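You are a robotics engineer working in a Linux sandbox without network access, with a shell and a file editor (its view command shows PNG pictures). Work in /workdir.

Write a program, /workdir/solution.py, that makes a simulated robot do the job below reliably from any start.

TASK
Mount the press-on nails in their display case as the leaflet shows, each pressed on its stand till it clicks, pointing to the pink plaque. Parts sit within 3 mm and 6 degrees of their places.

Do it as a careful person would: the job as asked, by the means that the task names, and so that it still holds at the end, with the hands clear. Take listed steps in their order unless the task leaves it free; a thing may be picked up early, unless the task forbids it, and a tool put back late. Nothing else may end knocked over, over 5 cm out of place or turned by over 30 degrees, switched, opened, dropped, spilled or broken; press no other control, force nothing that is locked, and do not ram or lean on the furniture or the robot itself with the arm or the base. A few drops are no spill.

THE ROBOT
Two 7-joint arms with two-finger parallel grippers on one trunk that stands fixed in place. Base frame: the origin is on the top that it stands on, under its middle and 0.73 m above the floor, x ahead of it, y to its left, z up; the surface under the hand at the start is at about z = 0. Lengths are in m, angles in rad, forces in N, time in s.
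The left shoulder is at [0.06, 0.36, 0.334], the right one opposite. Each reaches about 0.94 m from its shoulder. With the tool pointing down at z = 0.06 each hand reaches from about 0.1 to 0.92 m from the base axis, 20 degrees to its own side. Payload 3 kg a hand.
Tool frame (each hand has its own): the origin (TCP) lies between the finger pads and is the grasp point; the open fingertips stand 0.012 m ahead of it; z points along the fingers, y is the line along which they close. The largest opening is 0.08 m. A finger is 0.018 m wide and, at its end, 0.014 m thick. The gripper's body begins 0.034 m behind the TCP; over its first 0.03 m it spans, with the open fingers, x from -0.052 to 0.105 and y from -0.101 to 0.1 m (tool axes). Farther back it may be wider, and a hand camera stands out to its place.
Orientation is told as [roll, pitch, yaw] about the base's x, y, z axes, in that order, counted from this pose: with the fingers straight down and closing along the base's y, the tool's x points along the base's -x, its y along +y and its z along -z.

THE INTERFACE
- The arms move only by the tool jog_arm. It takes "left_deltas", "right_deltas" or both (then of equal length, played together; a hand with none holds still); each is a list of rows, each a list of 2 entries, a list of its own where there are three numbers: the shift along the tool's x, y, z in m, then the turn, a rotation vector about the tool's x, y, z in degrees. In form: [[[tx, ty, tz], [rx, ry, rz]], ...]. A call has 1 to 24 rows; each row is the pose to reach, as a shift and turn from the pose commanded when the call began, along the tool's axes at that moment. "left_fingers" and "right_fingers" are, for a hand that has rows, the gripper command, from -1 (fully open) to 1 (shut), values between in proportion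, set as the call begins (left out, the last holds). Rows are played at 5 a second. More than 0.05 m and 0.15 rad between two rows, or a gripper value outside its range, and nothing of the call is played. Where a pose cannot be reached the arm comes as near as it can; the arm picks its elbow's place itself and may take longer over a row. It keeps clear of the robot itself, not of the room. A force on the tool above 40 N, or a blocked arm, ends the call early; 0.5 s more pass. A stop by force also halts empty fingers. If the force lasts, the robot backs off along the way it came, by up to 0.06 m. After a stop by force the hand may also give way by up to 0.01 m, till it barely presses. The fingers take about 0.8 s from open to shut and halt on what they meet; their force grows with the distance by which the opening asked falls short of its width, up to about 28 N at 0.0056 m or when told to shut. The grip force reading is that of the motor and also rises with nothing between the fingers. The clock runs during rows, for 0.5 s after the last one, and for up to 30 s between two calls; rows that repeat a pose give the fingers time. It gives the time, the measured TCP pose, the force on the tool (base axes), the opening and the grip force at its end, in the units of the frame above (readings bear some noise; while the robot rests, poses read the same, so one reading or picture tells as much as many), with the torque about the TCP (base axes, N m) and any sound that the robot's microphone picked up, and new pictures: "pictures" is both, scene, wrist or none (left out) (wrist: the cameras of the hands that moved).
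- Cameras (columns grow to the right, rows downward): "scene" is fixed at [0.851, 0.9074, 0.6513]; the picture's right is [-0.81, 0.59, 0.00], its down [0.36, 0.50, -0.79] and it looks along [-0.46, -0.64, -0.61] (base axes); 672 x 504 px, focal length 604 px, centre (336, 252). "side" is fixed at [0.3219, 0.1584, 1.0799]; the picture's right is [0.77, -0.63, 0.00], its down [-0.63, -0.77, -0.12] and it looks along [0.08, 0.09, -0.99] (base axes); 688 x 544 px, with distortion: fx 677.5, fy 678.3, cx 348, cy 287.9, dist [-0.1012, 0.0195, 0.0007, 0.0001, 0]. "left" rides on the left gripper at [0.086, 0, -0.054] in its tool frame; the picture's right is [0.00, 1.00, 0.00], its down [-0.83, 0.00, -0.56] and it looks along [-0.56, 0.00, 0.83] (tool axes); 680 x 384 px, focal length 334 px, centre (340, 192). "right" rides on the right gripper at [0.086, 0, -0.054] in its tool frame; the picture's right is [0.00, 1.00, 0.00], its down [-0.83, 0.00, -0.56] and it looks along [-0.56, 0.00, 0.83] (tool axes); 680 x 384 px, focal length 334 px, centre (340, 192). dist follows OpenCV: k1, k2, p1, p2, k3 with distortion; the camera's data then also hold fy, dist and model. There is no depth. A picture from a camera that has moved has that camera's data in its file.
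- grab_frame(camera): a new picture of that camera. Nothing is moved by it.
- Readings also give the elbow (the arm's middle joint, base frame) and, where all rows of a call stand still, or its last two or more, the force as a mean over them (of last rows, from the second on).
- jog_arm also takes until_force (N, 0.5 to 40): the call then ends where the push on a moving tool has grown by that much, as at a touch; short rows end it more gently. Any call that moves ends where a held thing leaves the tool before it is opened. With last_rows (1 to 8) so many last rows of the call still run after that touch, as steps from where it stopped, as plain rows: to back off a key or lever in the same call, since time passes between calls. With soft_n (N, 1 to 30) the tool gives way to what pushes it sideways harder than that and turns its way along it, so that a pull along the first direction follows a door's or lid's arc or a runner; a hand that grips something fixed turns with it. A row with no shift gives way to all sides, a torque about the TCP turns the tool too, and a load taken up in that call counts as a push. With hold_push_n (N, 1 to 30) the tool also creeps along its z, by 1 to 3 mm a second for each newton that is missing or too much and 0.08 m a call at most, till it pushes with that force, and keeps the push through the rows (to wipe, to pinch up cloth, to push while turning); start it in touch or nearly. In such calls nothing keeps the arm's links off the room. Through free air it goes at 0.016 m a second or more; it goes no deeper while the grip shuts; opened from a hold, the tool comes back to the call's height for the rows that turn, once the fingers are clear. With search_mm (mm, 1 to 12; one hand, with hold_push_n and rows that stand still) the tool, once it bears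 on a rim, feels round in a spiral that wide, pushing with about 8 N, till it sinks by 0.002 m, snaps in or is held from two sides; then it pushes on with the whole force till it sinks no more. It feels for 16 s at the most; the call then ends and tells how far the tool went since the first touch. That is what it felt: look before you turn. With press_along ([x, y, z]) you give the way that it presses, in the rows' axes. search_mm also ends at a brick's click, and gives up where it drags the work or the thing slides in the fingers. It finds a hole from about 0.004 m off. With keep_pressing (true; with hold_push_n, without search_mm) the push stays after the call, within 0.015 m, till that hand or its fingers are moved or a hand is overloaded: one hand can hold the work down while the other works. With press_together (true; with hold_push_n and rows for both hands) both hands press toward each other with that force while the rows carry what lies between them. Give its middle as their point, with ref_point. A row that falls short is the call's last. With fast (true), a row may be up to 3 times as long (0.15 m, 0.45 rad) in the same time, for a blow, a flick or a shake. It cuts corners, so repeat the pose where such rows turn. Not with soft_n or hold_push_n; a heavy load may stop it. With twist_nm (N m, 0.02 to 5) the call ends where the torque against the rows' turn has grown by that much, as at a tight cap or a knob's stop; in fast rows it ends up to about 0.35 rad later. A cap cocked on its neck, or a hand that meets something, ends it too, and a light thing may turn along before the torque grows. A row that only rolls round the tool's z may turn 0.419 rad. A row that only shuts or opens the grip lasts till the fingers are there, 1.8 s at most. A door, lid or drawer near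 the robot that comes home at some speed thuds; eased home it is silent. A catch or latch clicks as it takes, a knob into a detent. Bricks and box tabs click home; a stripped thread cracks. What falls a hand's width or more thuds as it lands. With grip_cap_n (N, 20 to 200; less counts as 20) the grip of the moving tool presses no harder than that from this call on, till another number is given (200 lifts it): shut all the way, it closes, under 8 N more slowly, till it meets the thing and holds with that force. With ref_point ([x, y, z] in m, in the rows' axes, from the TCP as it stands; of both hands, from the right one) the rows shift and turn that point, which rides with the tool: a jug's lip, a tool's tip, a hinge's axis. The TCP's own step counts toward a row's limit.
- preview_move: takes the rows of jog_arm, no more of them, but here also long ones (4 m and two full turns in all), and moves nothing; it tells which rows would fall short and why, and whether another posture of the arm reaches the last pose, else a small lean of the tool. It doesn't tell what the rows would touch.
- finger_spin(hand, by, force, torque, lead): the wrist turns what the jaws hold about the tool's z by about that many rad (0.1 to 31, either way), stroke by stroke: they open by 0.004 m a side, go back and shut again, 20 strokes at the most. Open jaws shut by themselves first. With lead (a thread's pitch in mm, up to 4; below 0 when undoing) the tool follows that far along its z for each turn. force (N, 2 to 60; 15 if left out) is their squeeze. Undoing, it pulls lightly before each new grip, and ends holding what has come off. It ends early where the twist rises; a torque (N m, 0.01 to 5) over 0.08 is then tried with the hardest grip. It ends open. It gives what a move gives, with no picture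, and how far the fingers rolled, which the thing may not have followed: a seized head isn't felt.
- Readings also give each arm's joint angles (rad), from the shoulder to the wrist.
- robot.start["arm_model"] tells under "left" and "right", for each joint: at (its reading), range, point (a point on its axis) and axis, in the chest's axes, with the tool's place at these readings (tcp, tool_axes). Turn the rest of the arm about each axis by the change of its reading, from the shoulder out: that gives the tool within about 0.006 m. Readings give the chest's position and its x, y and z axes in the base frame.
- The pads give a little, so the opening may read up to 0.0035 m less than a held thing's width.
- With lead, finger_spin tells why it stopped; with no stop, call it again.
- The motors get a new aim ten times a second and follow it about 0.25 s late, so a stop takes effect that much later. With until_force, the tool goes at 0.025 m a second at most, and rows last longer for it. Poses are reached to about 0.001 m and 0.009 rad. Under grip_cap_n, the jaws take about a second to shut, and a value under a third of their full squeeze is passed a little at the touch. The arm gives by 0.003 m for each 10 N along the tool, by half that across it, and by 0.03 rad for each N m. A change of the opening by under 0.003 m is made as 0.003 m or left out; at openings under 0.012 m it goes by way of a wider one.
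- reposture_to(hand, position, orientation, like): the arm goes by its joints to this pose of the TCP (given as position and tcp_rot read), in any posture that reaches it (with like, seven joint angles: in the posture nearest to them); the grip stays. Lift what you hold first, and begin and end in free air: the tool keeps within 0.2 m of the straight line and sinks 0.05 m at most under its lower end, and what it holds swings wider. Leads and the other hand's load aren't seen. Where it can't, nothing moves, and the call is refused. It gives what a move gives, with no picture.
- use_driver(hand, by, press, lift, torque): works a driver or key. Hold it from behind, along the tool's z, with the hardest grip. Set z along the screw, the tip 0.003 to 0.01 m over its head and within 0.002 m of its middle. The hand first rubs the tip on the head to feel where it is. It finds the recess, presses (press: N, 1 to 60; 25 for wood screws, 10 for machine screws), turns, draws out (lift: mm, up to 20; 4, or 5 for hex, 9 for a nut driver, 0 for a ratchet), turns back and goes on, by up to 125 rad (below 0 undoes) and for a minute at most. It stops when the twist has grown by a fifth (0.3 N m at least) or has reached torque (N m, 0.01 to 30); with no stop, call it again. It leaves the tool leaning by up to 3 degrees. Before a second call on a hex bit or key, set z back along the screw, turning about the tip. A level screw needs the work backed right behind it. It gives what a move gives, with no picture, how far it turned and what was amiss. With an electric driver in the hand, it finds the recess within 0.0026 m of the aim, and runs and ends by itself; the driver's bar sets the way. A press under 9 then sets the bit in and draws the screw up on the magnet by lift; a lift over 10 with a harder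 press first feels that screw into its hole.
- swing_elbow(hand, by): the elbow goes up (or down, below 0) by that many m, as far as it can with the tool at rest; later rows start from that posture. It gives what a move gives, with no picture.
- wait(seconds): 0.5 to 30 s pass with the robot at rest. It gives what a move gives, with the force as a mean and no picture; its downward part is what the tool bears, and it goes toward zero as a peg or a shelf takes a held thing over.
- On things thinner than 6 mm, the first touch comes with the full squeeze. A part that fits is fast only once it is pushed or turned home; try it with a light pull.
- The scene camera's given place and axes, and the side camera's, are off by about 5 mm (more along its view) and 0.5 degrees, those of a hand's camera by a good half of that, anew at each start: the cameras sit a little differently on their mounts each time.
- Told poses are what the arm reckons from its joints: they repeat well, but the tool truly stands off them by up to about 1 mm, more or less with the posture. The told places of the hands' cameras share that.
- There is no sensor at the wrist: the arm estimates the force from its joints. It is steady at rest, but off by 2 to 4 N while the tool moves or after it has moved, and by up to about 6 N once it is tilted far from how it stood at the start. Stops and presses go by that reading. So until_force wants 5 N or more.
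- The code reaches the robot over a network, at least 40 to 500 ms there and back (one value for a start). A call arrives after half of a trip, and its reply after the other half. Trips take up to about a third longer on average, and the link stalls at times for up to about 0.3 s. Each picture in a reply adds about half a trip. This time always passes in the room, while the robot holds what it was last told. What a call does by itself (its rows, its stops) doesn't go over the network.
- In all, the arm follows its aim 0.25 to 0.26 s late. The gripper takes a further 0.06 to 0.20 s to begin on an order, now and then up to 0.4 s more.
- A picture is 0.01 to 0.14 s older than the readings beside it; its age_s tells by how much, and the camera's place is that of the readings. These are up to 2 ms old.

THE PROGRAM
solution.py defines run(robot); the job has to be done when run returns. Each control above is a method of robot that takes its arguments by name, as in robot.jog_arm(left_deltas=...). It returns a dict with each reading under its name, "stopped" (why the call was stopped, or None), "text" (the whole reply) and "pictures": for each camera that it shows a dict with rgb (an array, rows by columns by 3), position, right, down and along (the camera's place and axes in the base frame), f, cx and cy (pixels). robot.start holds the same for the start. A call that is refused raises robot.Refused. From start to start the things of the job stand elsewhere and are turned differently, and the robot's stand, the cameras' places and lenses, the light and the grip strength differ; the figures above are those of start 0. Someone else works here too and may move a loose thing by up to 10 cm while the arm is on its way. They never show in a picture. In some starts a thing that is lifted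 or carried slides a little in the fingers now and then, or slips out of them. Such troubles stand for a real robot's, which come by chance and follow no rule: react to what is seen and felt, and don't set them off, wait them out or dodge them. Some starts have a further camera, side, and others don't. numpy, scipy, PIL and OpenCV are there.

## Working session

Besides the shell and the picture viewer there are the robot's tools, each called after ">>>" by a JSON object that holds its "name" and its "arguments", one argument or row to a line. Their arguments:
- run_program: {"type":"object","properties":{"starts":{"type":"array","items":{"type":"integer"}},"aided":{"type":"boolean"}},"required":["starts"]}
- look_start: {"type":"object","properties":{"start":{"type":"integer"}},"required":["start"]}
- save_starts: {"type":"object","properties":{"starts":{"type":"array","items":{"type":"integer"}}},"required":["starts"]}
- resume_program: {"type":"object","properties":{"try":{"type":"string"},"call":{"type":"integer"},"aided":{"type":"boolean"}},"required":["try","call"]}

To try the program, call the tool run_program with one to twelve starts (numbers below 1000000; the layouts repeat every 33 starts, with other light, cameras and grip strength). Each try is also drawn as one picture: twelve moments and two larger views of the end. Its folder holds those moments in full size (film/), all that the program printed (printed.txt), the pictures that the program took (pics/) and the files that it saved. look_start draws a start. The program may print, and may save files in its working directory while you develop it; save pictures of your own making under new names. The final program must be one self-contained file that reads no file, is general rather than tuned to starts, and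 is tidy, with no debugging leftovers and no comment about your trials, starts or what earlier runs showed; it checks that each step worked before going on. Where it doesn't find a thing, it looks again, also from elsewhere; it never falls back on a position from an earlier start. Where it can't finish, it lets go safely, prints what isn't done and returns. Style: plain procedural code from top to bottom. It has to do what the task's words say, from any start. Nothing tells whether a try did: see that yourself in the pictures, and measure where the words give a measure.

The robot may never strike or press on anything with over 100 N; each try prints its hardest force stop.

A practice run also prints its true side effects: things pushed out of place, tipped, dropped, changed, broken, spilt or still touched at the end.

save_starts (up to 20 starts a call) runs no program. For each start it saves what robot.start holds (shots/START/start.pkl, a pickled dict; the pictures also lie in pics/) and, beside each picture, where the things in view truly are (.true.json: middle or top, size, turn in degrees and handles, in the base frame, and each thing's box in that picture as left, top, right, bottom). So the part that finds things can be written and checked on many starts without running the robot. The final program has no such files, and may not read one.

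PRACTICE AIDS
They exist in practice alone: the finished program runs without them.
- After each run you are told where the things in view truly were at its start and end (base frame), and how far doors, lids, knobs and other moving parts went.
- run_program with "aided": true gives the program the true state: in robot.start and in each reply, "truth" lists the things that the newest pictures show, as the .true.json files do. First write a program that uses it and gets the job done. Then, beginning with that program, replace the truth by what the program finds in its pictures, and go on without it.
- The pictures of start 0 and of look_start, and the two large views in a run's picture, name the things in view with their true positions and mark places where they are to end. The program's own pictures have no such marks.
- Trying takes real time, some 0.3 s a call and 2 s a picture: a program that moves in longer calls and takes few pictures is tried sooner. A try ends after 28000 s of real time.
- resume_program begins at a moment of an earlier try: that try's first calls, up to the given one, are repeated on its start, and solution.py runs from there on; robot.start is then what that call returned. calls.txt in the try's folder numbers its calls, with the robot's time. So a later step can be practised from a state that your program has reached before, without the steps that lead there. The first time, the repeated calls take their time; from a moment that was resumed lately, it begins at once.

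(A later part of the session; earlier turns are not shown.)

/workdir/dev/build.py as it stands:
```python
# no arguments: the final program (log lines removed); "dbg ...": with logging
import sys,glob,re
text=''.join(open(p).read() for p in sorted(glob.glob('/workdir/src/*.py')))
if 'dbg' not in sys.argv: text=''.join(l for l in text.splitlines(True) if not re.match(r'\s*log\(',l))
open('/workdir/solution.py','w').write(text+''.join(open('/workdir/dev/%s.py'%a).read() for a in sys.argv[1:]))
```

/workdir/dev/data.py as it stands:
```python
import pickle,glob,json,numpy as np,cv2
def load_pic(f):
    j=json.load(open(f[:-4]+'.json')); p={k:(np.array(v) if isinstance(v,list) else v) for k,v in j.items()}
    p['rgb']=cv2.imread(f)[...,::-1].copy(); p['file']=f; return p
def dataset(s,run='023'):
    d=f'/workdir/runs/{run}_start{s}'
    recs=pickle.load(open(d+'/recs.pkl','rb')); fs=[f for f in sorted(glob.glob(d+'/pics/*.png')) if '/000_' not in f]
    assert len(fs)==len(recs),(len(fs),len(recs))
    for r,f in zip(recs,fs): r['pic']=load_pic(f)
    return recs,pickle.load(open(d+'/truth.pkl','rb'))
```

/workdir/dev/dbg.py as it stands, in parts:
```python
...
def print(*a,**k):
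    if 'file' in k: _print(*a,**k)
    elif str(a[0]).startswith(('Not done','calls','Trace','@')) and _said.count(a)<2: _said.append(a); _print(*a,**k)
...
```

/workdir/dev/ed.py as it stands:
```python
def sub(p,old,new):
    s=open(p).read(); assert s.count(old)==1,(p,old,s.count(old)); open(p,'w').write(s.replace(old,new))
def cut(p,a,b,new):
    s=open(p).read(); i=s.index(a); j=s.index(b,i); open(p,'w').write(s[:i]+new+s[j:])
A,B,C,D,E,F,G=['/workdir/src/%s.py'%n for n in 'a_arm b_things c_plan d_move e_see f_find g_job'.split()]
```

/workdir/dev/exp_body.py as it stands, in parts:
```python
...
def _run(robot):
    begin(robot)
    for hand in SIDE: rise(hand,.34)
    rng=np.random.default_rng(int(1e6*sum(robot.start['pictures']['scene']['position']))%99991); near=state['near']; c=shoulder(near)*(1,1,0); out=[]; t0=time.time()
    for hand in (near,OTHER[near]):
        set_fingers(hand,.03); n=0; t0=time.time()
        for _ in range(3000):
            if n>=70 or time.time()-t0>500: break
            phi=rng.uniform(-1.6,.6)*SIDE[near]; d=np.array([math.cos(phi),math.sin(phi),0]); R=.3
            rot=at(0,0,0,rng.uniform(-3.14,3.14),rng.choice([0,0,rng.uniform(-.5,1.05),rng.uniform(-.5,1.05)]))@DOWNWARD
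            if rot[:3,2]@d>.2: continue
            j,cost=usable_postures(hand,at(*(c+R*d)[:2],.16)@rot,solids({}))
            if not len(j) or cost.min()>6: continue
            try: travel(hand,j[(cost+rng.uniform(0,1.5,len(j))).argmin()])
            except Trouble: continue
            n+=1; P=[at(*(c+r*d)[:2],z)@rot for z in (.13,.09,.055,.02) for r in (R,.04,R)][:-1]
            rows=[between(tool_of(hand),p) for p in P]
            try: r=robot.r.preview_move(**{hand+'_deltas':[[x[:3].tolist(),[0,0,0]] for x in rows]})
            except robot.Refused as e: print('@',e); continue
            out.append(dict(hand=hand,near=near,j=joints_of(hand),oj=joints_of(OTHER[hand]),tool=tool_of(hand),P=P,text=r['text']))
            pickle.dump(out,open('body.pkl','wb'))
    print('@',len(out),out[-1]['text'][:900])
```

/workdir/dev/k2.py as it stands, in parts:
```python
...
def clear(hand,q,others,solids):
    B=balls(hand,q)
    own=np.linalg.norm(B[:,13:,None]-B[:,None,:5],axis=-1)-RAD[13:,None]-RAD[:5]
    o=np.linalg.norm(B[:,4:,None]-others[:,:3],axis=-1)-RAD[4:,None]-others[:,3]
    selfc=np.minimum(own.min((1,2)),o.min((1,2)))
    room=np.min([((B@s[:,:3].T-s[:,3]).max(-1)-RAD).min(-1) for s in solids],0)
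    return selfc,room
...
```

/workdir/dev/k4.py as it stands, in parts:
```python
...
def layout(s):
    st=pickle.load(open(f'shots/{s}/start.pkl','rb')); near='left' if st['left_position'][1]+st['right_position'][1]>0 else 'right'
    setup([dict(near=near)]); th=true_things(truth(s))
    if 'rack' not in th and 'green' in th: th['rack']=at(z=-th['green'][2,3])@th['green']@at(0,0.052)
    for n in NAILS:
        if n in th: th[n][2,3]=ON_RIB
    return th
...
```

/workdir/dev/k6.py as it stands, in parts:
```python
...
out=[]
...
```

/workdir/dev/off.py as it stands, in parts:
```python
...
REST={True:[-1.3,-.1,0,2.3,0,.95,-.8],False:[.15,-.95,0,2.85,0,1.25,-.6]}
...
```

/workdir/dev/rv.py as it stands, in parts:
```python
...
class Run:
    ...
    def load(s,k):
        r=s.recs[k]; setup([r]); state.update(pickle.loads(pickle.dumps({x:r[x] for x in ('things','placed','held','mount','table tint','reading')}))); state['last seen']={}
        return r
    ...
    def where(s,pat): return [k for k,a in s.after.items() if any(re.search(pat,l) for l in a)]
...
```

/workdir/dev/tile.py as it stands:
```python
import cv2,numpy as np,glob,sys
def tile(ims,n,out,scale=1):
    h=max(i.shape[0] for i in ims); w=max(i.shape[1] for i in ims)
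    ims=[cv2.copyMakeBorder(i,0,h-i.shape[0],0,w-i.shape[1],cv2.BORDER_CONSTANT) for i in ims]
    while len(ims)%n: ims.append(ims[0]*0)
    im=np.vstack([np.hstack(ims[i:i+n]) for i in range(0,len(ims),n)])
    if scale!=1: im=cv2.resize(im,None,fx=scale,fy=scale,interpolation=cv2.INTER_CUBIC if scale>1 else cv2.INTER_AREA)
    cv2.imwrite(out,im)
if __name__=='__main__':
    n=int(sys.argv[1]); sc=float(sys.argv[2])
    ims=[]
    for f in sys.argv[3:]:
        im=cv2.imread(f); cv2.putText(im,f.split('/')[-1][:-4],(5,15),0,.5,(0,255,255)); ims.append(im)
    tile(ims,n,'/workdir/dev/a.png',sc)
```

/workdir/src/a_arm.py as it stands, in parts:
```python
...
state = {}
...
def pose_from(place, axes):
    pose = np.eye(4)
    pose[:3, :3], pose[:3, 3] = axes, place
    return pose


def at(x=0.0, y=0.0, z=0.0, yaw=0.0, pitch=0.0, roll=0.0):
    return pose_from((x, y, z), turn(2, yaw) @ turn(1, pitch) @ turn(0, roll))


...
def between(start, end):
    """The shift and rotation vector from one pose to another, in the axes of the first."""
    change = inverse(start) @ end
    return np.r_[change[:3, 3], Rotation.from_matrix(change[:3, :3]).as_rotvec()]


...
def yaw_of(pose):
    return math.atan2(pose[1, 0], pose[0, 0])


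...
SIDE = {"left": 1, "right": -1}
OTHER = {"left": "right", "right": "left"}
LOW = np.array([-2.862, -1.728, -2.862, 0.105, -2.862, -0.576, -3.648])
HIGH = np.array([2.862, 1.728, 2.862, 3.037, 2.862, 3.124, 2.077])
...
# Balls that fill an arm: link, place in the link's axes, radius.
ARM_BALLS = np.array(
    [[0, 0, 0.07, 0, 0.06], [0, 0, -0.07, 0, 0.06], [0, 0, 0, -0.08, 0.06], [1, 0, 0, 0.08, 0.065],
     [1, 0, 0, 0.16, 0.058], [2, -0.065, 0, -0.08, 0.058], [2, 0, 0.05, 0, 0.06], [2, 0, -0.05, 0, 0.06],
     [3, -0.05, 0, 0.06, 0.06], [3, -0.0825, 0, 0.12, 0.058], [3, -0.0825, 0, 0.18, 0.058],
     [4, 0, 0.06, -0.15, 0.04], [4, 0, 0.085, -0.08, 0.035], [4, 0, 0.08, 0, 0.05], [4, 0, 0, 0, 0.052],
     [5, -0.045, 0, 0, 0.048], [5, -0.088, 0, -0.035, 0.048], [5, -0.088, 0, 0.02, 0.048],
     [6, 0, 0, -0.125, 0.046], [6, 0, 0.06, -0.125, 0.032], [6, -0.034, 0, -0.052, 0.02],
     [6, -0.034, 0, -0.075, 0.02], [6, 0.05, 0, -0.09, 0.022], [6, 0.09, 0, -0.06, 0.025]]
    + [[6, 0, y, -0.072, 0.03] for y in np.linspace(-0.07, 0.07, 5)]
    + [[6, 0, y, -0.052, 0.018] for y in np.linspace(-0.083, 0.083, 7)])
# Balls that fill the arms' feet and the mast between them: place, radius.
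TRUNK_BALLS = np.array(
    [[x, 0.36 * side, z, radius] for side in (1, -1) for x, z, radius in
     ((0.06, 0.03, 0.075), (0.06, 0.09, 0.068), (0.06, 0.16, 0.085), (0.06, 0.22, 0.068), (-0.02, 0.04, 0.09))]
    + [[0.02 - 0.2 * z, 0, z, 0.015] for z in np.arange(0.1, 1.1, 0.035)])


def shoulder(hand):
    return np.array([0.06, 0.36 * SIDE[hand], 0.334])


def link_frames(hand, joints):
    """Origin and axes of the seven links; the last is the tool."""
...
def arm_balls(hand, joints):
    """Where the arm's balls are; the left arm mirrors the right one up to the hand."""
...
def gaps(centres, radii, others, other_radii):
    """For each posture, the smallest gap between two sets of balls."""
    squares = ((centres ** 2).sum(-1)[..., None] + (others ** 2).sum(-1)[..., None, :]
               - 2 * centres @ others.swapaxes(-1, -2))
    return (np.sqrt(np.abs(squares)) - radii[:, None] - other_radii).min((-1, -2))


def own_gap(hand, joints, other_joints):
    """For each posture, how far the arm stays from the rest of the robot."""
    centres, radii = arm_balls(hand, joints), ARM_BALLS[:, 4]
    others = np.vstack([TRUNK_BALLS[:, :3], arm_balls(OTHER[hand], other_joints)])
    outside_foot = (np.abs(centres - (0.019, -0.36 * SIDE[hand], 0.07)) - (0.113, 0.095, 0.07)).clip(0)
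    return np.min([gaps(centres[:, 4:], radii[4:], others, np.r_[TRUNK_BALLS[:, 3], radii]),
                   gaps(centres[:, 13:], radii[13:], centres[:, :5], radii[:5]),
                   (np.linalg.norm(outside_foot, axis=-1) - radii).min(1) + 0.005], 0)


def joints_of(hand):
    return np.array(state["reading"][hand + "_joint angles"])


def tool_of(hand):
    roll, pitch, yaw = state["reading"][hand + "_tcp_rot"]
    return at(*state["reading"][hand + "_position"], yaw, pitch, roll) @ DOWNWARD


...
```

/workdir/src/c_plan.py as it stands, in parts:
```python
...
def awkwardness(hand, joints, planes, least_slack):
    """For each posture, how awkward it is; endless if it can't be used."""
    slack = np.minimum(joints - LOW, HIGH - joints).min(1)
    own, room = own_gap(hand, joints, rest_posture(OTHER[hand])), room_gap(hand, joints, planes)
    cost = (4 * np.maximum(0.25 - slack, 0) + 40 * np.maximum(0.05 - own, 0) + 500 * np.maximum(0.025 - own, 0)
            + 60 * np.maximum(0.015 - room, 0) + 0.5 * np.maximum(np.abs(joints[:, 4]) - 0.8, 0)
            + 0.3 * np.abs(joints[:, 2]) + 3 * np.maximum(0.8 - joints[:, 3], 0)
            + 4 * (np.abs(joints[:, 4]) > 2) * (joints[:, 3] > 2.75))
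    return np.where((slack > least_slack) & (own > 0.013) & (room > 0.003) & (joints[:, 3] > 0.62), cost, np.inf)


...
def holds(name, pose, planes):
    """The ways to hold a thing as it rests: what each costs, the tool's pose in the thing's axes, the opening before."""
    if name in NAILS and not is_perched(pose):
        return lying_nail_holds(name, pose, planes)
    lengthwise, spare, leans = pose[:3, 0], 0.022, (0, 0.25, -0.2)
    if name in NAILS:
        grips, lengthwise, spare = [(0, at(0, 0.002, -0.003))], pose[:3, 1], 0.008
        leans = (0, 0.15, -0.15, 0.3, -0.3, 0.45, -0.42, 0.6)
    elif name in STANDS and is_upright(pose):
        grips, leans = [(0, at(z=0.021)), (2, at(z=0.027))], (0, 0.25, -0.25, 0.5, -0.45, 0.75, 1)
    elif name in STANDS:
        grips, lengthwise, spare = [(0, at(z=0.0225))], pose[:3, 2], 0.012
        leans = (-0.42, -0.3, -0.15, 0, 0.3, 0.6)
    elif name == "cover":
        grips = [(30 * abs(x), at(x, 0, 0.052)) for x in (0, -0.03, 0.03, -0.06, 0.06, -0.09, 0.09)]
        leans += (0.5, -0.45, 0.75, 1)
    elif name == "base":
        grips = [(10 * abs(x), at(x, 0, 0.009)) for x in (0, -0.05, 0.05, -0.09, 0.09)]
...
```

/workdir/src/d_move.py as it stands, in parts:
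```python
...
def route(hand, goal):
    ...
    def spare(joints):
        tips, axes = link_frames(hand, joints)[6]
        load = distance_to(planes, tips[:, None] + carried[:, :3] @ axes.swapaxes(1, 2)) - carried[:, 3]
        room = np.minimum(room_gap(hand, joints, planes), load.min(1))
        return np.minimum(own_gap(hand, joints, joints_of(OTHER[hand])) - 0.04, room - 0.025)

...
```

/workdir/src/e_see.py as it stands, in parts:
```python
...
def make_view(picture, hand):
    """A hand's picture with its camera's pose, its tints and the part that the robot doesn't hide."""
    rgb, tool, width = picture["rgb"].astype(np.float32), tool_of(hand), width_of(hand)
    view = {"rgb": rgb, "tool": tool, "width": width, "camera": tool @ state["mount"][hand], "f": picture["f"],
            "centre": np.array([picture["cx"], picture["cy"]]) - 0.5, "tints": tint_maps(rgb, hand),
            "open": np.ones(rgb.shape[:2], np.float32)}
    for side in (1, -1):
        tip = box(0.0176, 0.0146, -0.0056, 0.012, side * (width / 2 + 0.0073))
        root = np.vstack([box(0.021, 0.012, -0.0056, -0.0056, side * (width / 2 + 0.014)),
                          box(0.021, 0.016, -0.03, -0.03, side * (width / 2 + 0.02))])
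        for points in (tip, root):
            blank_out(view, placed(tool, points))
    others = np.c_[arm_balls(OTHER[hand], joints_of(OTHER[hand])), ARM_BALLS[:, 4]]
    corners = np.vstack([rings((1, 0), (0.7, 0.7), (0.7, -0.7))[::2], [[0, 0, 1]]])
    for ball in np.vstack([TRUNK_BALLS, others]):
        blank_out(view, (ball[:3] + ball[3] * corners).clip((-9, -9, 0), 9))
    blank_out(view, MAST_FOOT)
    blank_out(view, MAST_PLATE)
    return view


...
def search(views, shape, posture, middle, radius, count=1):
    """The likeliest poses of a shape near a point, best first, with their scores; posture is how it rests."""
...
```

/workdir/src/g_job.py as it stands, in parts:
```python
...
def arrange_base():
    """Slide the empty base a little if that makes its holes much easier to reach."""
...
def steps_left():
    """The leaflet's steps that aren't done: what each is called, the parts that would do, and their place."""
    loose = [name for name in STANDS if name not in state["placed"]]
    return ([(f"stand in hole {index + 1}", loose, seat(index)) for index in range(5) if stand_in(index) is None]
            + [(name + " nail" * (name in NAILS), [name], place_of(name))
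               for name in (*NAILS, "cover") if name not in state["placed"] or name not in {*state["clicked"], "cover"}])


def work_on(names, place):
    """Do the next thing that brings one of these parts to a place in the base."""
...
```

```bash
cd /workdir && python3 - <<'EOF'
import sys; sys.path.insert(0,'dev')
from ed import *
cut('dev/exp_body.py','            n+=1; P=','            pickle.dump','''            n+=1
            for z in (.11,.08,.05,.02):
                P=[at(*(c+r*d)[:2],z)@rot for r in (R,rng.uniform(.03,.05))]
                r=robot.r.preview_move(**{hand+'_deltas':[[between(tool_of(hand),p)[:3].tolist(),[0,0,0]] for p in P]})
                out.append(dict(hand=hand,near=near,j=joints_of(hand),oj=joints_of(OTHER[hand]),tool=tool_of(hand),P=P,text=r['text']))
''')
sub('dev/exp_body.py','>500','>800'); sub('dev/exp_body.py','n>=70','n>=110')
EOF
python3 dev/build.py dbg exp_body
```

```text
(no output)
```

>>> {"name": "run_program", "arguments": {
  "starts": [43,55],
  "aided": true
}}

```text
start 43: the program ran to its end; ended at 1130 s after 1216 calls; force stops 0; side effects: none; picture: runs/043_start43/film.png
truly, at the start (base frame, m): nail display base middle [0.335, 0.227, 0.011], turned -142.0 degrees; nail stand middle [0.38, 0.43, 0.023], turned -101.0 degrees; nail stand middle [0.422, 0.347, 0.023], turned 30.0 degrees; nail stand middle [0.538, 0.453, 0.023], turned 38.0 degrees; nail stand middle [0.589, 0.326, 0.023], turned -153.0 degrees; nail stand middle [0.484, 0.084, 0.023], turned -94.0 degrees; clear cover middle [0.63, 0.277, 0.034], turned -132.0 degrees; red nail tip middle [0.301, -0.035, 0.03], turned -120.0 degrees; blue nail tip middle [0.192, -0.043, 0.03], turned -120.0 degrees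; white nail tip middle [0.236, 0.024, 0.03], turned 60.0 degrees; purple nail tip middle [0.282, -0.075, 0.03], turned 60.0 degrees; green nail tip middle [0.212, -0.009, 0.031], turned -120.0 degrees; leaflet middle [0.591, -0.036, 0.133], turned -144.0 degrees; nail drying block middle [0.257, -0.035, 0.016], turned -120.0 degrees
truly, at the end (base frame, m): nail display base middle [0.335, 0.227, 0.011], turned -142.0 degrees; nail stand middle [0.38, 0.43, 0.023], turned -101.0 degrees; nail stand middle [0.422, 0.347, 0.023], turned 30.0 degrees; nail stand middle [0.538, 0.453, 0.023], turned 38.0 degrees; nail stand middle [0.589, 0.326, 0.023], turned -153.0 degrees; nail stand middle [0.484, 0.084, 0.023], turned -94.0 degrees; clear cover middle [0.63, 0.277, 0.034], turned -132.0 degrees; red nail tip middle [0.301, -0.035, 0.03], turned -120.0 degrees; blue nail tip middle [0.192, -0.043, 0.03], turned -120.0 degrees; white nail tip middle [0.236, 0.024, 0.03], turned 60.0 degrees; purple nail tip middle [0.282, -0.075, 0.03], turned 60.0 degrees; green nail tip middle [0.212, -0.009, 0.031], turned -120.0 degrees; nail drying block middle [0.257, -0.035, 0.016], turned -120.0 degrees; leaflet middle [0.591, -0.036, 0.133], turned -144.0 degrees
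@ 880 right hand would fall short: row 2 (row 2: the arm would meet the robot's body; short by 0.125 m and 0.0 rad; no clear posture reaches the last pose from here)
calls 336 pics 0 real 936 cpu 16

start 55: the program ran to its end; ended at 1107 s after 1251 calls; force stops 0; side effects: none; picture: runs/043_start55/film.png
truly, at the start (base frame, m): nail display base middle [0.283, -0.225, 0.011], turned 139.0 degrees; nail stand middle [0.128, -0.172, 0.023], turned -17.0 degrees; nail stand middle [0.273, -0.362, 0.023], turned -130.0 degrees; nail stand middle [0.461, -0.381, 0.023], turned 53.0 degrees; nail stand middle [0.03, -0.142, 0.023], turned -7.0 degrees; nail stand middle [0.223, -0.047, 0.023], turned -143.0 degrees; clear cover middle [0.385, -0.078, 0.034], turned -167.0 degrees; red nail tip middle [0.577, -0.267, 0.03], turned -42.0 degrees; blue nail tip middle [0.563, -0.376, 0.03], turned -42.0 degrees; white nail tip middle [0.506, -0.319, 0.03], turned 138.0 degrees; purple nail tip middle [0.612, -0.294, 0.03], turned 138.0 degrees; green nail tip middle [0.533, -0.349, 0.031], turned -42.0 degrees; leaflet middle [0.617, 0.026, 0.133], turned -44.0 degrees; nail drying block middle [0.568, -0.31, 0.016], turned -42.0 degrees
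truly, at the end (base frame, m): nail display base middle [0.283, -0.225, 0.011], turned 139.0 degrees; nail stand middle [0.128, -0.172, 0.023], turned -17.0 degrees; nail stand middle [0.273, -0.362, 0.023], turned -130.0 degrees; nail stand middle [0.461, -0.381, 0.023], turned 53.0 degrees; nail stand middle [0.03, -0.142, 0.023], turned -7.0 degrees; nail stand middle [0.223, -0.047, 0.023], turned -143.0 degrees; clear cover middle [0.385, -0.078, 0.034], turned -167.0 degrees; red nail tip middle [0.577, -0.267, 0.03], turned -42.0 degrees; blue nail tip middle [0.563, -0.376, 0.03], turned -42.0 degrees; white nail tip middle [0.506, -0.319, 0.03], turned 138.0 degrees; purple nail tip middle [0.612, -0.294, 0.03], turned 138.0 degrees; green nail tip middle [0.533, -0.349, 0.031], turned -42.0 degrees; leaflet middle [0.617, 0.026, 0.133], turned -44.0 degrees; nail drying block middle [0.568, -0.31, 0.016], turned -42.0 degrees
@ 880 left hand would fall short: row 2 (row 2: the arm would meet the robot's body; short by 0.17 m and 0.0 rad; no clear posture reaches the last pose from here)
calls 371 pics 0 real 952 cpu 16
```

```bash
cd /workdir/dev && cat > body3.py <<'EOF'
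from off import *
def follow(hand,j,goal,n=20):
    j=j[None].copy(); T0=pose_from(*link_frames(hand,j[0])[6])
    for k in list(range(1,n+1))+[n]:
        F=link_frames(hand,j); T=pose_from(F[6][0][0],F[6][1][0]); p=T0[:3,3]+(goal-T0[:3,3])*k/n
        e=np.r_[p-T[:3,3],Rotation.from_matrix(T0[:3,:3]@T[:3,:3].T).as_rotvec()]
        ax=np.stack([o[...,1] if i%2 else -SIDE[hand]*o[...,2] for i,(_,o) in enumerate(F)],1)
        lv=F[6][0][:,None]-np.stack([F[i][0] for i in (0,0,0,3,4,5,6)],1); M=np.concatenate([np.cross(ax,lv),ax],-1)[0]
        j+=M@np.linalg.solve(M.T@M+1e-6*np.eye(6),e)
    return j[0]
if __name__=='__main__':
    D=[]; C=collections.Counter()
    for f in glob.glob('/workdir/runs/04[23]_*/body.pkl'):
        for d in pickle.load(open(f,'rb')):
            m=re.search(r'\(row (\d+): ([^;]*); short by (\S+) m and (\S+) rad',d['text']); C[m and (m[1],m[2],float(m[4])>.005)]+=1
            if not m or m[1]!='2' or 'meet' not in m[2] or float(m[4])>.005: continue
            a,b=d['P'][0][:3,3],d['P'][1][:3,3]; L=np.linalg.norm(a-b); u=(b-a)/L; p=b-u*float(m[3]); h=d['hand']
            j=follow(h,follow(h,d['j'],a),p)
            D.append(dict(h=h,own=h==d['near'],j=j,j2=follow(h,j,p+.005*u,2),oj=d['oj'],p=p,u=u,why=m[2][19:],L=L,went=L-float(m[3]),lim=np.minimum(j-LOW,HIGH-j).min()))
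    print(C); pickle.dump(D,open('/tmp/body.pkl','wb'))
    w=np.array([d['went'] for d in D]); L=np.array([d['L'] for d in D])
    for st in (.004,.005,.008,.01,.0125,.015,.02,.025,.05): x=w/L*np.ceil(L/st); print(st,abs(np.exp(2j*np.pi*x).mean()).round(2),end='; ')
    print()
    for own in (True,False):
        for why in {d['why'] for d in D}:
            g=[own_gap(d['h'],d['j'][None],d['oj'])[0] for d in D if d['own']==own and d['why']==why and d['lim']>0]
            if g: print(own,why,len(g),np.percentile(g,[0,5,25,50,75,95,100])*1000)
EOF
python3 body3.py
```

```text
Counter({('2', "the arm would meet the robot's body", False): 1089, ('2', 'the arm would meet the other arm', False): 416, ('2', 'joint 4 at its end (1 is at the shoulder)', False): 372, ('2', 'joint 4, 7 at its end (1 is at the shoulder)', False): 59, ('2', 'joint 2, 4 at its end (1 is at the shoulder)', False): 47, ('1', "the arm would meet the robot's body", False): 31, ('1', 'joint 1 at its end (1 is at the shoulder)', False): 5, ('2', 'joint 1, 4 at its end (1 is at the shoulder)', False): 5, ('2', 'joint 4, 5 at its end (1 is at the shoulder)', False): 3, ('2', 'joint 1, 4, 7 at its end (1 is at the shoulder)', False): 2, ('1', "the arm can't take that pose from this posture", False): 2, ('1', 'the arm is stretched', False): 2, ('1', 'the arm would meet the other arm', False): 1, ('2', 'joint 3, 4, 7 at its end (1 is at the shoulder)', False): 1, ('2', 'joint 4, 7 at its end (1 is at the shoulder)', True): 1, ('2', 'joint 6, 7 at its end (1 is at the shoulder)', False): 1, ('1', 'joint 6, 7 at its end (1 is at the shoulder)', False): 1, ('2', 'joint 4, 6 at its end (1 is at the shoulder)', False): 1, ('2', 'joint 2, 4, 7 at its end (1 is at the shoulder)', False): 1})
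0.004 0.04; 0.005 0.03; 0.008 0.02; 0.01 0.06; 0.0125 0.07; 0.015 0.01; 0.02 0.02; 0.025 0.09; 0.05 0.14; 
True the robot's body 317 [-16.42  -4.73   6.84  18.34  31.2   38.36  47.45]
False the robot's body 568 [-42.73 -15.99  -1.62   8.84  18.18  29.31  38.72]
False the other arm 410 [-63.4  -21.12  -4.54  10.    16.01  21.04  26.62]
```

```bash
cd /workdir/dev && python3 - <<'EOF'
from off import *
D=pickle.load(open('/tmp/body.pkl','rb'))
w=np.array([d['went'] for d in D]); L=np.array([d['L'] for d in D])
r=sorted((-abs(np.exp(2j*np.pi*w/L*n).mean()).round(2),n) for n in range(2,80))[:6]; print(r)
r=sorted((-abs(np.exp(2j*np.pi*w/s).mean()).round(2),round(s,4)) for s in np.arange(.003,.06,.0001))[:6]; print(r)
print(np.histogram(w/L,np.arange(0,1,.01))[0])
EOF
```

```text
[(np.float64(-0.3), 2), (np.float64(-0.23), 3), (np.float64(-0.23), 4), (np.float64(-0.14), 6), (np.float64(-0.14), 7), (np.float64(-0.13), 5)]
[(np.float64(-0.2), np.float64(0.0589)), (np.float64(-0.2), np.float64(0.059)), (np.float64(-0.2), np.float64(0.0591)), (np.float64(-0.2), np.float64(0.0592)), (np.float64(-0.2), np.float64(0.0593)), (np.float64(-0.2), np.float64(0.0594))]
[ 3  2  3  1  4  2  1  1 11  5  5  0 11  8  3  4 17 10  5  4 12  6  4  9 12  7 13  4  2 17 11 10 21 49 40 62 87 86 76 47 41 58 39 49 37 42 41 35 35 30 38 20 25 27 35 20 18 15 27 15 21 12 28 10 18 15
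 20 10 15 14 10  6  3  0  1  0  0  0  0  0  0  0  0  0  0  0  0  0  0  0  0  0  0  0  0  0  0  0  0]
```

```bash
cd /workdir/dev && python3 -c "import matplotlib; print(matplotlib.__version__)"; python3 -c "import torch" ; python3 -c "import jax"; cat > body4.py <<'EOF'
from off import *
D=pickle.load(open('/tmp/body.pkl','rb')); ims=[]
for own in (False,True):
  for z in (.11,.08,.05,.02):
    im=np.full((340,340,3),255,np.uint8); P=lambda v:(int(170+v[0]*700),int(170-v[1]*700))
    cv2.rectangle(im,P((-.032,-.102)),P((.032,.102)),(0,0,0)); cv2.rectangle(im,P((-.052,-.02)),P((.115,.02)),(0,0,0))
    for r in (.1,.15,.2): cv2.circle(im,(170,170),int(r*700),(200,200,200))
    for d in D:
        p,R=link_frames(d['h'],d['j'])[6]
        if d['own']!=own or abs(p[2]-z)>.003 or R[2,2]>-.995: continue
        c=shoulder(d['h'] if own else OTHER[d['h']]); v=R.T@((c-p)*(1,1,0)); phi=abs(math.atan2(-d['u'][1],-d['u'][0]))
        cv2.circle(im,P(v),3,(0,160,0) if 'other' in d['why'] else (int(255*phi/1.6),0,255-int(255*phi/1.6)),-1)
    cv2.putText(im,'own %s z %.2f'%(own,z),(5,15),0,.5,(0,0,0)); ims.append(im)
tile(ims,4,'/workdir/dev/a.png')
EOF
python3 body4.py
```

```text
Traceback (most recent call last):
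  File "<string>", line 1, in <module>
    import matplotlib; print(matplotlib.__version__)
    ^^^^^^^^^^^^^^^^^
ModuleNotFoundError: No module named 'matplotlib'
Traceback (most recent call last):
  File "<string>", line 1, in <module>
    import torch
ModuleNotFoundError: No module named 'torch'
Traceback (most recent call last):
  File "<string>", line 1, in <module>
    import jax
ModuleNotFoundError: No module named 'jax'
```

View /workdir/dev/a.png

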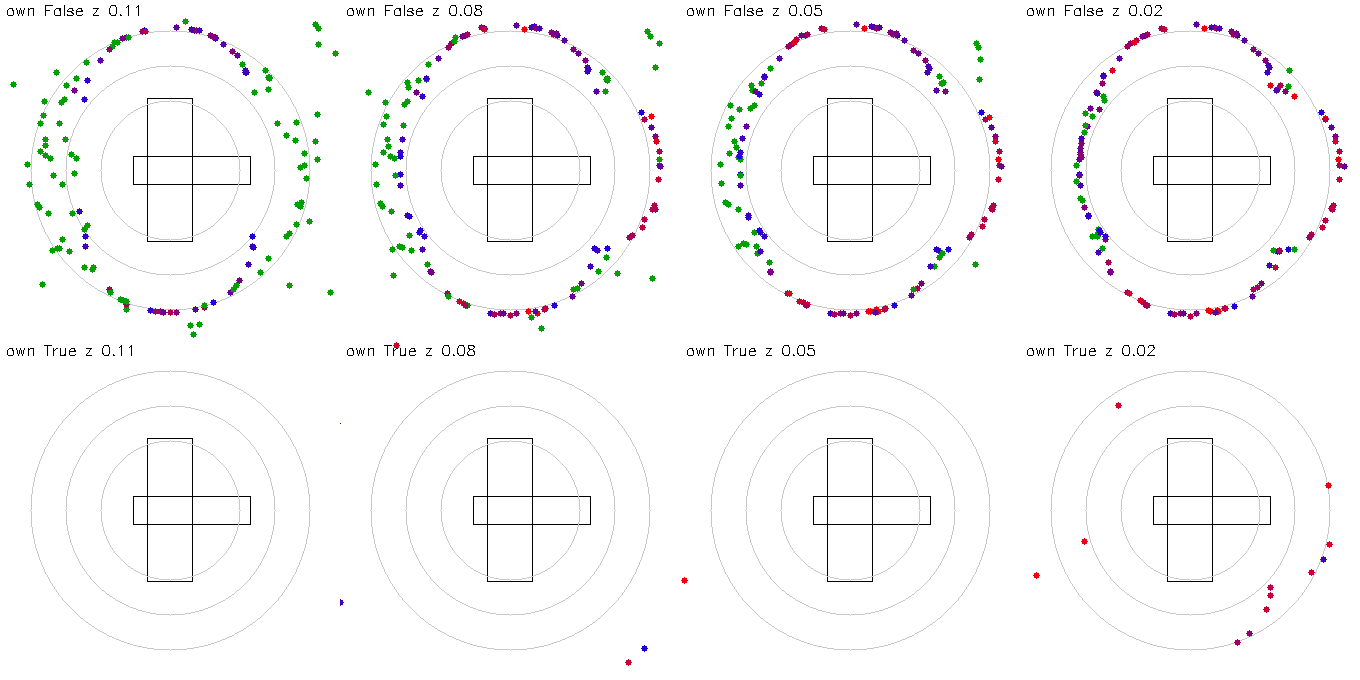

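```bash
cd /workdir/dev && cat > body5.py <<'EOF'
exec(open('body.py').read().split('def parts')[0])
D=[d for d in pickle.load(open('/tmp/body.pkl','rb')) if d['lim']>0 and d['went']>.01]
def frames(h,J):
    F=link_frames(h,J); return np.stack([f[0] for f in F],1),np.stack([f[1]*(1,1 if i==6 else -SIDE[h],1) for i,f in enumerate(F)],1)
def pack(D):
    a=[frames(d['h'],d['j'][None]) for d in D]; b=[frames(OTHER[d['h']],d['oj'][None]) for d in D]
    return [np.concatenate([x[i] for x in y]) for y in (a,b) for i in (0,1)]+[np.array([{'other':1,'robot':0,'any':2}[d['why'][:5]] for d in D])]
def mastgap(d): return gaps(arm_balls(d['h'],d['j'][None])[:,4:],ARM_BALLS[4:,4],TRUNK_BALLS[10:,:3],TRUNK_BALLS[10:,3])[0]
D=[d for d in D if mastgap(d)>.03]
REAL=[]
for run,h,j,w in bad:
    st=pickle.load(open('/workdir/shots/%d/start.pkl'%(int(run.split('start')[1])%33),'rb')); near='left' if st['left_position'][1]+st['right_position'][1]>0 else 'right'
    d=dict(h=h,j=j,oj=np.array(REST[OTHER[h]==near]),why=w[4:],run=run)
    if mastgap(d)>.02 and run!='038_start2': REAL.append(d)
A0=ARM_BALLS.copy(); link=A0[:,0].astype(int); nA=len(A0)
T0=np.array([[.06,0,.03,.085],[.06,0,.08,.08],[.06,0,.13,.08],[-.02,0,.04,.09]])
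def evalu(x,P,jac=False,tau=.001):
    A=x[:4*nA].reshape(-1,4); T=x[4*nA:-3].reshape(-1,4); m=x[-3:]; o,R,o2,R2,why=P; n=len(why)
    c=o[:,link]+np.einsum('nbij,bj->nbi',R[:,link],A[:,:3]); c2=o2[:,link]+np.einsum('nbij,bj->nbi',R2[:,link],A[:,:3])
    t=np.vstack([T[:,:3]*(1,0,1)+(0,s,0) for s in (.36,-.36)]); nT=len(t)
    oth=np.concatenate([c[:,:5],c2,np.broadcast_to(t,(n,nT,3))],1); r=np.r_[A[:5,3]+m[0],A[:,3]+m[1],np.tile(T[:,3],2)+m[2]]
    v=c[:,:,None]-oth[:,None]; dd=np.linalg.norm(v,axis=-1)+1e-9; g=dd-A[:,3,None]-r
    g[:,:4]=1; g[:,:13,:5]=1; g[why==1,:,:5]=1; g[why==1,:,5+nA:]=1; g[why==0,:,5:5+nA]=1
    gm=g.min((1,2))
    if not jac: return gm,np.array(np.unravel_index(g.reshape(n,-1).argmin(1),g.shape[1:])).T
    w=np.exp(-(g-gm[:,None,None])/tau); w/=w.sum((1,2),keepdims=True); u=v/dd[...,None]*w[...,None]
    JA=np.zeros((n,nA,4)); f=u.sum(2); b=-u.sum(1); f[:,:5]+=b[:,:5]; wb=w.sum(1)
    JA[...,:3]=np.einsum('nbi,nbij->nbj',f,R[:,link])+np.einsum('nbi,nbij->nbj',b[:,5:5+nA],R2[:,link]); JA[...,3]=-w.sum(2)-wb[:,5:5+nA]; JA[:,:5,3]-=wb[:,:5]
    JT=np.concatenate([b[:,5+nA:]*(1,0,1),-wb[:,5+nA:,None]],-1).reshape(n,2,-1).sum(1)
    return gm,np.c_[JA.reshape(n,-1),JT,-wb[:,:5].sum(1),-wb[:,5:5+nA].sum(1),-wb[:,5+nA:].sum(1)]
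if __name__=='__main__':
  P=pack(D); x0=np.r_[A0[:,1:].ravel(),T0.ravel(),.02,.02,.02]
  for sA in (1e-5,.004):
    sg=np.r_[np.full(4*nA,sA),np.full(T0.size,.01),.02,.02,1e-5]; x=x0.copy()
    for it in range(40):
        g,J=evalu(x,P,True,max(.0007,.004*.9**it)); s=max(.003,.015*.9**it); w=np.where(g>0,1/(1+(g/s/2)**2),1/(1+(g/s)**2))/.004**2
        x+=.5*np.linalg.solve(J.T*w@J+np.diag(sg**-2.),-J.T*w@g-(x-x0)/sg**2)
    g,pair=evalu(x,P); print('margins',x[-3:]*1000); print((x[4*nA:-3].reshape(-1,4)*1000).round().tolist())
    for own in (True,False):
        for why in (0,1):
            k=(np.array([d['own'] for d in D])==own)&(P[4]==why)
            if k.any(): print(own,why,k.sum(),(np.percentile(g[k],[0,5,25,50,75,95,100])*1000).round())
    print('real',(np.percentile(evalu(x,pack(REAL))[0],[0,5,25,50,75,95,100])*1000).round())
  for i in range(nA):
    n=(pair[:,0]==i).sum()+(pair[:,1]==5+i).sum()+(i<5)*(pair[:,1]==i).sum()
    if n: print(i,link[i],(A0[i,1:]*1000).round().astype(int),(x[4*i:4*i+4]*1000).round().astype(int),n)
  pickle.dump(x,open('/tmp/x.pkl','wb'))
EOF
python3 body5.py
```

```text
Traceback (most recent call last):
  File "/workdir/dev/body5.py", line 32, in <module>
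    P=pack(D); x0=np.r_[A0[:,1:].ravel(),T0.ravel(),.02,.02,.02]
  File "/workdir/dev/body5.py", line 7, in pack
    return [np.concatenate([x[i] for x in y]) for y in (a,b) for i in (0,1)]+[np.array([{'other':1,'robot':0,'any':2}[d['why'][:5]] for d in D])]
                                                                                        ~~~~~~~~~~~~~~~~~~~~~~~~~~~~~^^^^^^^^^^^^^^
KeyError: 'the r'
```

```bash
cd /workdir/dev && sed -i "s/\[d\['why'\]\[:5\]\]/[d['why'].replace('the ','')[:5]]/" body5.py && python3 body5.py
```

```text
margins [ 6.19 17.23 20.  ]
[[60.0, 0.0, 39.0, 90.0], [58.0, 0.0, 99.0, 90.0], [60.0, 0.0, 150.0, 87.0], [-20.0, 0.0, 40.0, 90.0]]
True 0 301 [-27. -18.  -9.  -3.   2.  14.  33.]
False 0 473 [-39. -13.  -4.  -1.   1.   4.  25.]
False 1 387 [-81. -35.  -8.  -3.   1.   7.  23.]
real [-21. -15.  -8.  -4.   7.  16.  20.]
margins [28.5  25.36 20.  ]
[[55.0, 0.0, 32.0, 90.0], [59.0, 0.0, 86.0, 88.0], [60.0, 0.0, 137.0, 87.0], [-20.0, 0.0, 40.0, 90.0]]
True 0 301 [-31. -14.  -6.  -2.   1.  10.  27.]
False 0 473 [-28.  -6.  -2.  -0.   1.   4.  15.]
False 1 387 [-75. -37.  -9.  -1.   1.   4.  14.]
real [-20. -11.  -4.  -2.   1.   9.  29.]
0 0 [ 0 70  0 60] [-1 73  8 57] 360
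1 0 [  0 -70   0  60] [ -1 -59   0  54] 69
2 0 [  0   0 -80  60] [ 12  -2 -81  70] 75
12 4 [  0  85 -80  35] [ -1  86 -79  37] 3
13 4 [ 0 80  0 50] [ 2 78  7 45] 254
14 4 [ 0  0  0 52] [ 1  1 -1 54] 1
16 5 [-88   0 -35  48] [-86   0 -30  42] 154
17 5 [-88   0  20  48] [-85   1  21  44] 44
19 6 [   0   60 -125   32] [   2   58 -124   30] 9
20 6 [-34   0 -52  20] [-33   4 -50  20] 38
21 6 [-34   0 -75  20] [-33  -1 -75  19] 4
23 6 [ 90   0 -60  25] [ 85   0 -68  23] 176
24 6 [  0 -70 -72  30] [  0 -71 -73  30] 87
28 6 [  0  70 -72  30] [ -1  71 -72  31] 101
29 6 [  0 -83 -52  18] [ -1 -81 -50  20] 103
30 6 [  0 -55 -52  18] [  1 -56 -46  27] 30
34 6 [  0  55 -52  18] [  3  57 -46  25] 8
35 6 [  0  83 -52  18] [  3  81 -50  20] 149
```

```bash
cd /workdir/dev && cat > /tmp/e3.py <<'EOF'
from ed import *
cut(A,'ARM_BALLS = np.array(','def shoulder',
'''ARM_BALLS = np.array(
    [[0, 0, 0.073, 0.005, 0.057], [0, 0, -0.06, 0, 0.055], [0, 0.01, 0, -0.08, 0.068], [1, 0, 0, 0.08, 0.065],
     [1, 0, 0, 0.16, 0.058], [2, -0.065, 0, -0.08, 0.058], [2, 0, 0.05, 0, 0.06], [2, 0, -0.05, 0, 0.06],
     [3, -0.05, 0, 0.06, 0.06], [3, -0.0825, 0, 0.12, 0.058], [3, -0.0825, 0, 0.18, 0.058],
     [4, 0, 0.06, -0.15, 0.04], [4, 0, 0.085, -0.08, 0.036], [4, 0, 0.08, 0.003, 0.047], [4, 0, 0, 0, 0.053],
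     [5, -0.045, 0, 0, 0.048], [5, -0.087, 0, -0.031, 0.044], [5, -0.087, 0, 0.02, 0.045],
     [6, 0, 0, -0.125, 0.046], [6, 0, 0.06, -0.125, 0.031], [6, -0.034, 0, -0.051, 0.02],
     [6, -0.034, 0, -0.075, 0.02], [6, 0.086, 0, -0.065, 0.024]]
    + [[6, 0, y, -0.072, 0.031] for y in np.linspace(-0.071, 0.071, 5)]
    + [[6, 0, y, -0.052, 0.018] for y in np.linspace(-0.083, 0.083, 7)])
# Balls that fill the arms' feet and the mast between them: place, radius, and how far off the robot keeps its arms.
TRUNK_BALLS = np.array(
    [[x, 0.36 * side, *rest] for side in (1, -1) for x, *rest in
     ((0.06, 0.03, 0.075, 0.108), (0.06, 0.085, 0.068, 0.108), (0.06, 0.14, 0.06, 0.107), (0.06, 0.2, 0.06, 0.082),
      (-0.02, 0.04, 0.09, 0.11))]
    + [[0.02 - 0.2 * z, 0, z, 0.015, 0.022] for z in np.arange(0.1, 1.1, 0.035)])


''')
cut(A,'def own_gap(','def joints_of',
'''def own_gap(hand, joints, other_joints):
    """For each posture, how much nearer the robot would let the arm come to the rest of it."""
    centres, radii = arm_balls(hand, joints), ARM_BALLS[:, 4]
    others = np.vstack([TRUNK_BALLS[:, :3], arm_balls(OTHER[hand], other_joints)])
    return np.minimum(gaps(centres[:, 4:], radii[4:], others, np.r_[TRUNK_BALLS[:, 4], radii + 0.023]),
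                      gaps(centres[:, 13:], radii[13:], centres[:, :5], radii[:5] + 0.024))


''')
sub(C,'40 * np.maximum(0.05 - own, 0) + 500 * np.maximum(0.025 - own, 0)','40 * np.maximum(0.035 - own, 0) + 600 * np.maximum(0.01 - own, 0)')
sub(C,'(own > 0.013)','(own > -0.004)')
sub(D,'joints_of(OTHER[hand])) - 0.04,','joints_of(OTHER[hand])) - 0.02,')
sub(E,'np.vstack([TRUNK_BALLS, others])','np.vstack([TRUNK_BALLS[:, :4], others])')
sub(C,'''grips, leans = [(0, at(z=0.021)), (2, at(z=0.027))], (0, 0.25, -0.25, 0.5, -0.45, 0.75, 1)''',
'''grips = [(0, at(z=0.021)), (2, at(z=0.027)), (4, at(z=0.031))]
        leans = (0, 0.25, -0.25, 0.5, -0.45, 0.75, -0.7, 0.9, 1, 1.1)''')
EOF
PYTHONPATH=. python3 /tmp/e3.py; cat > body6.py <<'EOF'
from body5 import *
for nm,S in (('own',[d for d in D if d['own']]),('oth body',[d for d in D if not d['own'] and 'body' in d['why']]),('oth arm',[d for d in D if 'other' in d['why']]),('real',REAL)):
    print(nm,(1000*np.percentile([own_gap(d['h'],d['j'][None],d['oj'])[0] for d in S],[0,5,25,50,75,90,95,100])).round())
EOF
python3 body6.py; cat > k6all.sh <<'EOF'
cd /workdir/dev; export OMP_NUM_THREADS=1
timeout 560 python3 k6.py $(seq 0 2 32) > /tmp/k6a.txt 2>&1 & timeout 560 python3 k6.py $(seq 1 2 32) > /tmp/k6b.txt 2>&1; wait; sort -n /tmp/k6a.txt /tmp/k6b.txt | cut -c1-300 | head -50
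EOF
sh k6all.sh
```

```text
own [-27. -14.  -7.  -3.   2.   8.  11.  24.]
oth body [-49. -15.  -3.  -1.   1.   3.   4.  26.]
oth arm [-80. -37. -18.  -3.  -1.   2.   2.   7.]
real [-27. -15.  -8.  -2.   1.   7.  12.  29.]
0 l SLIDE base r1.5 press r 8/-0.10 Br4/0.30 <white inf -> 3.6 rack> SLIDE rack r1.1 19s
1 l <stand 1 5.6 -> 2.3 stand 1> <red inf -> 2.2 cover> 65s
2 r SLIDE base l2.2 Br5/0.45 <green 5.5 -> 3.1 rack> SLIDE rack r0.5 16s
3 l SLIDE base l2.5 Rr4/0.30 press r 12/-0.25 <blue 9.9 -> 4.7 rack> SLIDE rack l0.3 press b 16/0.45 press w 12/0.25 press p 11/0.25 press g 4 Cl3/-0.45@-0.03 25s
4 l SLIDE base l5.1 Sl4/-0.45 Sl5/0.90 <stand 0 6.8 -> 4.0 stand 0> press r 6/-0.10 <blue inf -> 5.0 rack> SLIDE rack r2.3 press b 6/-0.10 <white inf -> 7.5 rack> SLIDE rack r1.7 <white inf -> 8.4 rack> SLIDE rack r2.4 <white inf -> 19.6 rack> SLIDE rack r3.5 <white 17.4 -> 8.8 rack> SLIDE rack r3.5
5 l SLIDE base r2.9 <purple inf -> 2.7 rack> SLIDE rack r0.9 27s
6 l SLIDE base r0.7 <purple 5.0 -> 2.5 rack> SLIDE rack r0.9 22s
7 l 4s
8 r <stand 1 10.6 -> 9.5 cover> Sl9/-0.70 132s
9 r Sl6/0.75 Cl5/-0.20@-0.09 9s
10 l 6s
11 r SLIDE base l0.6 27s
12 l Sl5/0.75 <white inf -> 2.3 rack> SLIDE rack l0.3 12s
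13 l <white 5.6 -> 2.8 rack> SLIDE rack r1.4 6s
14 l <blue inf -> 2.7 rack> SLIDE rack r1.0 <purple inf -> 2.5 rack> SLIDE rack r1.1 22s
15 r Sl6/-0.45 Sl6/-0.70 <red inf -> 4.7 red> Br5/-0.42 70s
16 r Sl14/1.10 19s
17 l SLIDE base l0.6 <purple inf -> 2.4 rack> SLIDE rack r1.1 22s
18 r SLIDE base l2.5 Sr5/0.75 Rr5/0.30 Br4/-0.42 23s
19 r <blue 6.0 -> 5.6 blue> Pr4/0.30 22s
20 l SLIDE base l7.8 press r 9/-0.25 press b 6/-0.10 press w 3 press p 3 press g 3 23s
21 r SLIDE base l0.6 <white 7.0 -> 2.4 rack> SLIDE rack r0.4 <purple 14.8 -> 4.1 purple> <green inf -> 6.6 green> press g 3 28s
22 r 7s
23 l SLIDE base r2.3 press r 17/0.45 press b 11/0.25 press w 4 23s
24 l <blue inf -> 2.5 rack> SLIDE rack r0.9 7s
25 l SLIDE base r1.8 press p 7/-0.10 <green 5.4 -> 5.0 rack> SLIDE rack l0.0 press g 13/-0.25 35s
27 l Sl5/0.75 press g 5/-0.10 14s
29 l Pl5/0.45 3s
31 r SLIDE base l2.0 Wr5/0.45 Pr4/0.45 press p 6 press g 12/-0.25 21s
```

```bash
cd /workdir/dev && grep "^4 l" /tmp/k6a.txt | cut -c280-700; export OMP_NUM_THREADS=1; (timeout 500 python3 k6.py 26 28 30 32 | cut -c1-400) & python3 - <<'EOF'
from k6 import *
import k6
th=layout(4); state['things']=th; state['home']=dict(th); arrange_base()
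for _ in range(40):
    st=steps_left()[0]
    if st[1][0]=='white': break
    work_on(*st[1:])
for k in range(4):
    c=shoulder('left')[:2]
    print('white',th['white'][:2,3].round(3),np.linalg.norm(th['white'][:2,3]-c).round(3),round(yaw_of(th['white']),2),'rack',between(state['home']['rack'],th['rack'])[[0,1,5]].round(3))
    k6.out.clear(); work_on(*steps_left()[0][1:]); print(k6.out)
EOF
wait
```

```text
rack> SLIDE rack r3.5 <white inf -> 19.6 rack> SLIDE rack r3.5 <white 17.4 -> 8.8 rack> SLIDE rack r3.5 <white inf -> 19.6 rack> SLIDE rack r3.5 <white 17.4 -> 8.8 rack> SLIDE rack r3.5 <white inf -> 19.6 rack> SLIDE rack r3.5 <white 17.4 -> 8.8 rack> SLIDE rack r3.5 <white inf -> 19.6 rack> SLIDE rack r3.5 <white 17.4 -> 8.8 rack> SLIDE rack r3.5 <white inf -> 19.6 rack> SLIDE rack r3.5 <white 17.4 -> 8.8 rack> SLIDE
white [0.12 0.23] 0.142 0.92 rack [-0.01  0.04 -0.42]
['<white inf -> 7.5 rack>', 'SLIDE rack r1.7']
white [0.05 0.17] 0.188 1.56 rack [0.04 0.01 0.22]
['<white inf -> 8.4 rack>', 'SLIDE rack r2.4']
white [0.03 0.19] 0.169 1.34 rack [ 0.03 -0.02 -0.  ]
['<white inf -> 19.6 rack>', 'SLIDE rack r3.5']
white [0.04 0.16] 0.199 1.76 rack [0.04 0.01 0.42]
['<white 17.4 -> 8.8 rack>', 'SLIDE rack r3.5']
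26 r SLIDE base l8.9 <stand 3 10.4 -> 9.5 cover> Sl8/1.00 Rr5/0.45 press r 7/-0.10 Br5/-0.42 <white 5.1 -> 3.2 rack> SLIDE rack r0.3 <purple 16.2 -> 3.1 rack> SLIDE rack r0.5 Gr5/0.45 168s
28 l Rr5 !!! the blue is out of reach 30s
30 r 3s
32 l 5s
```

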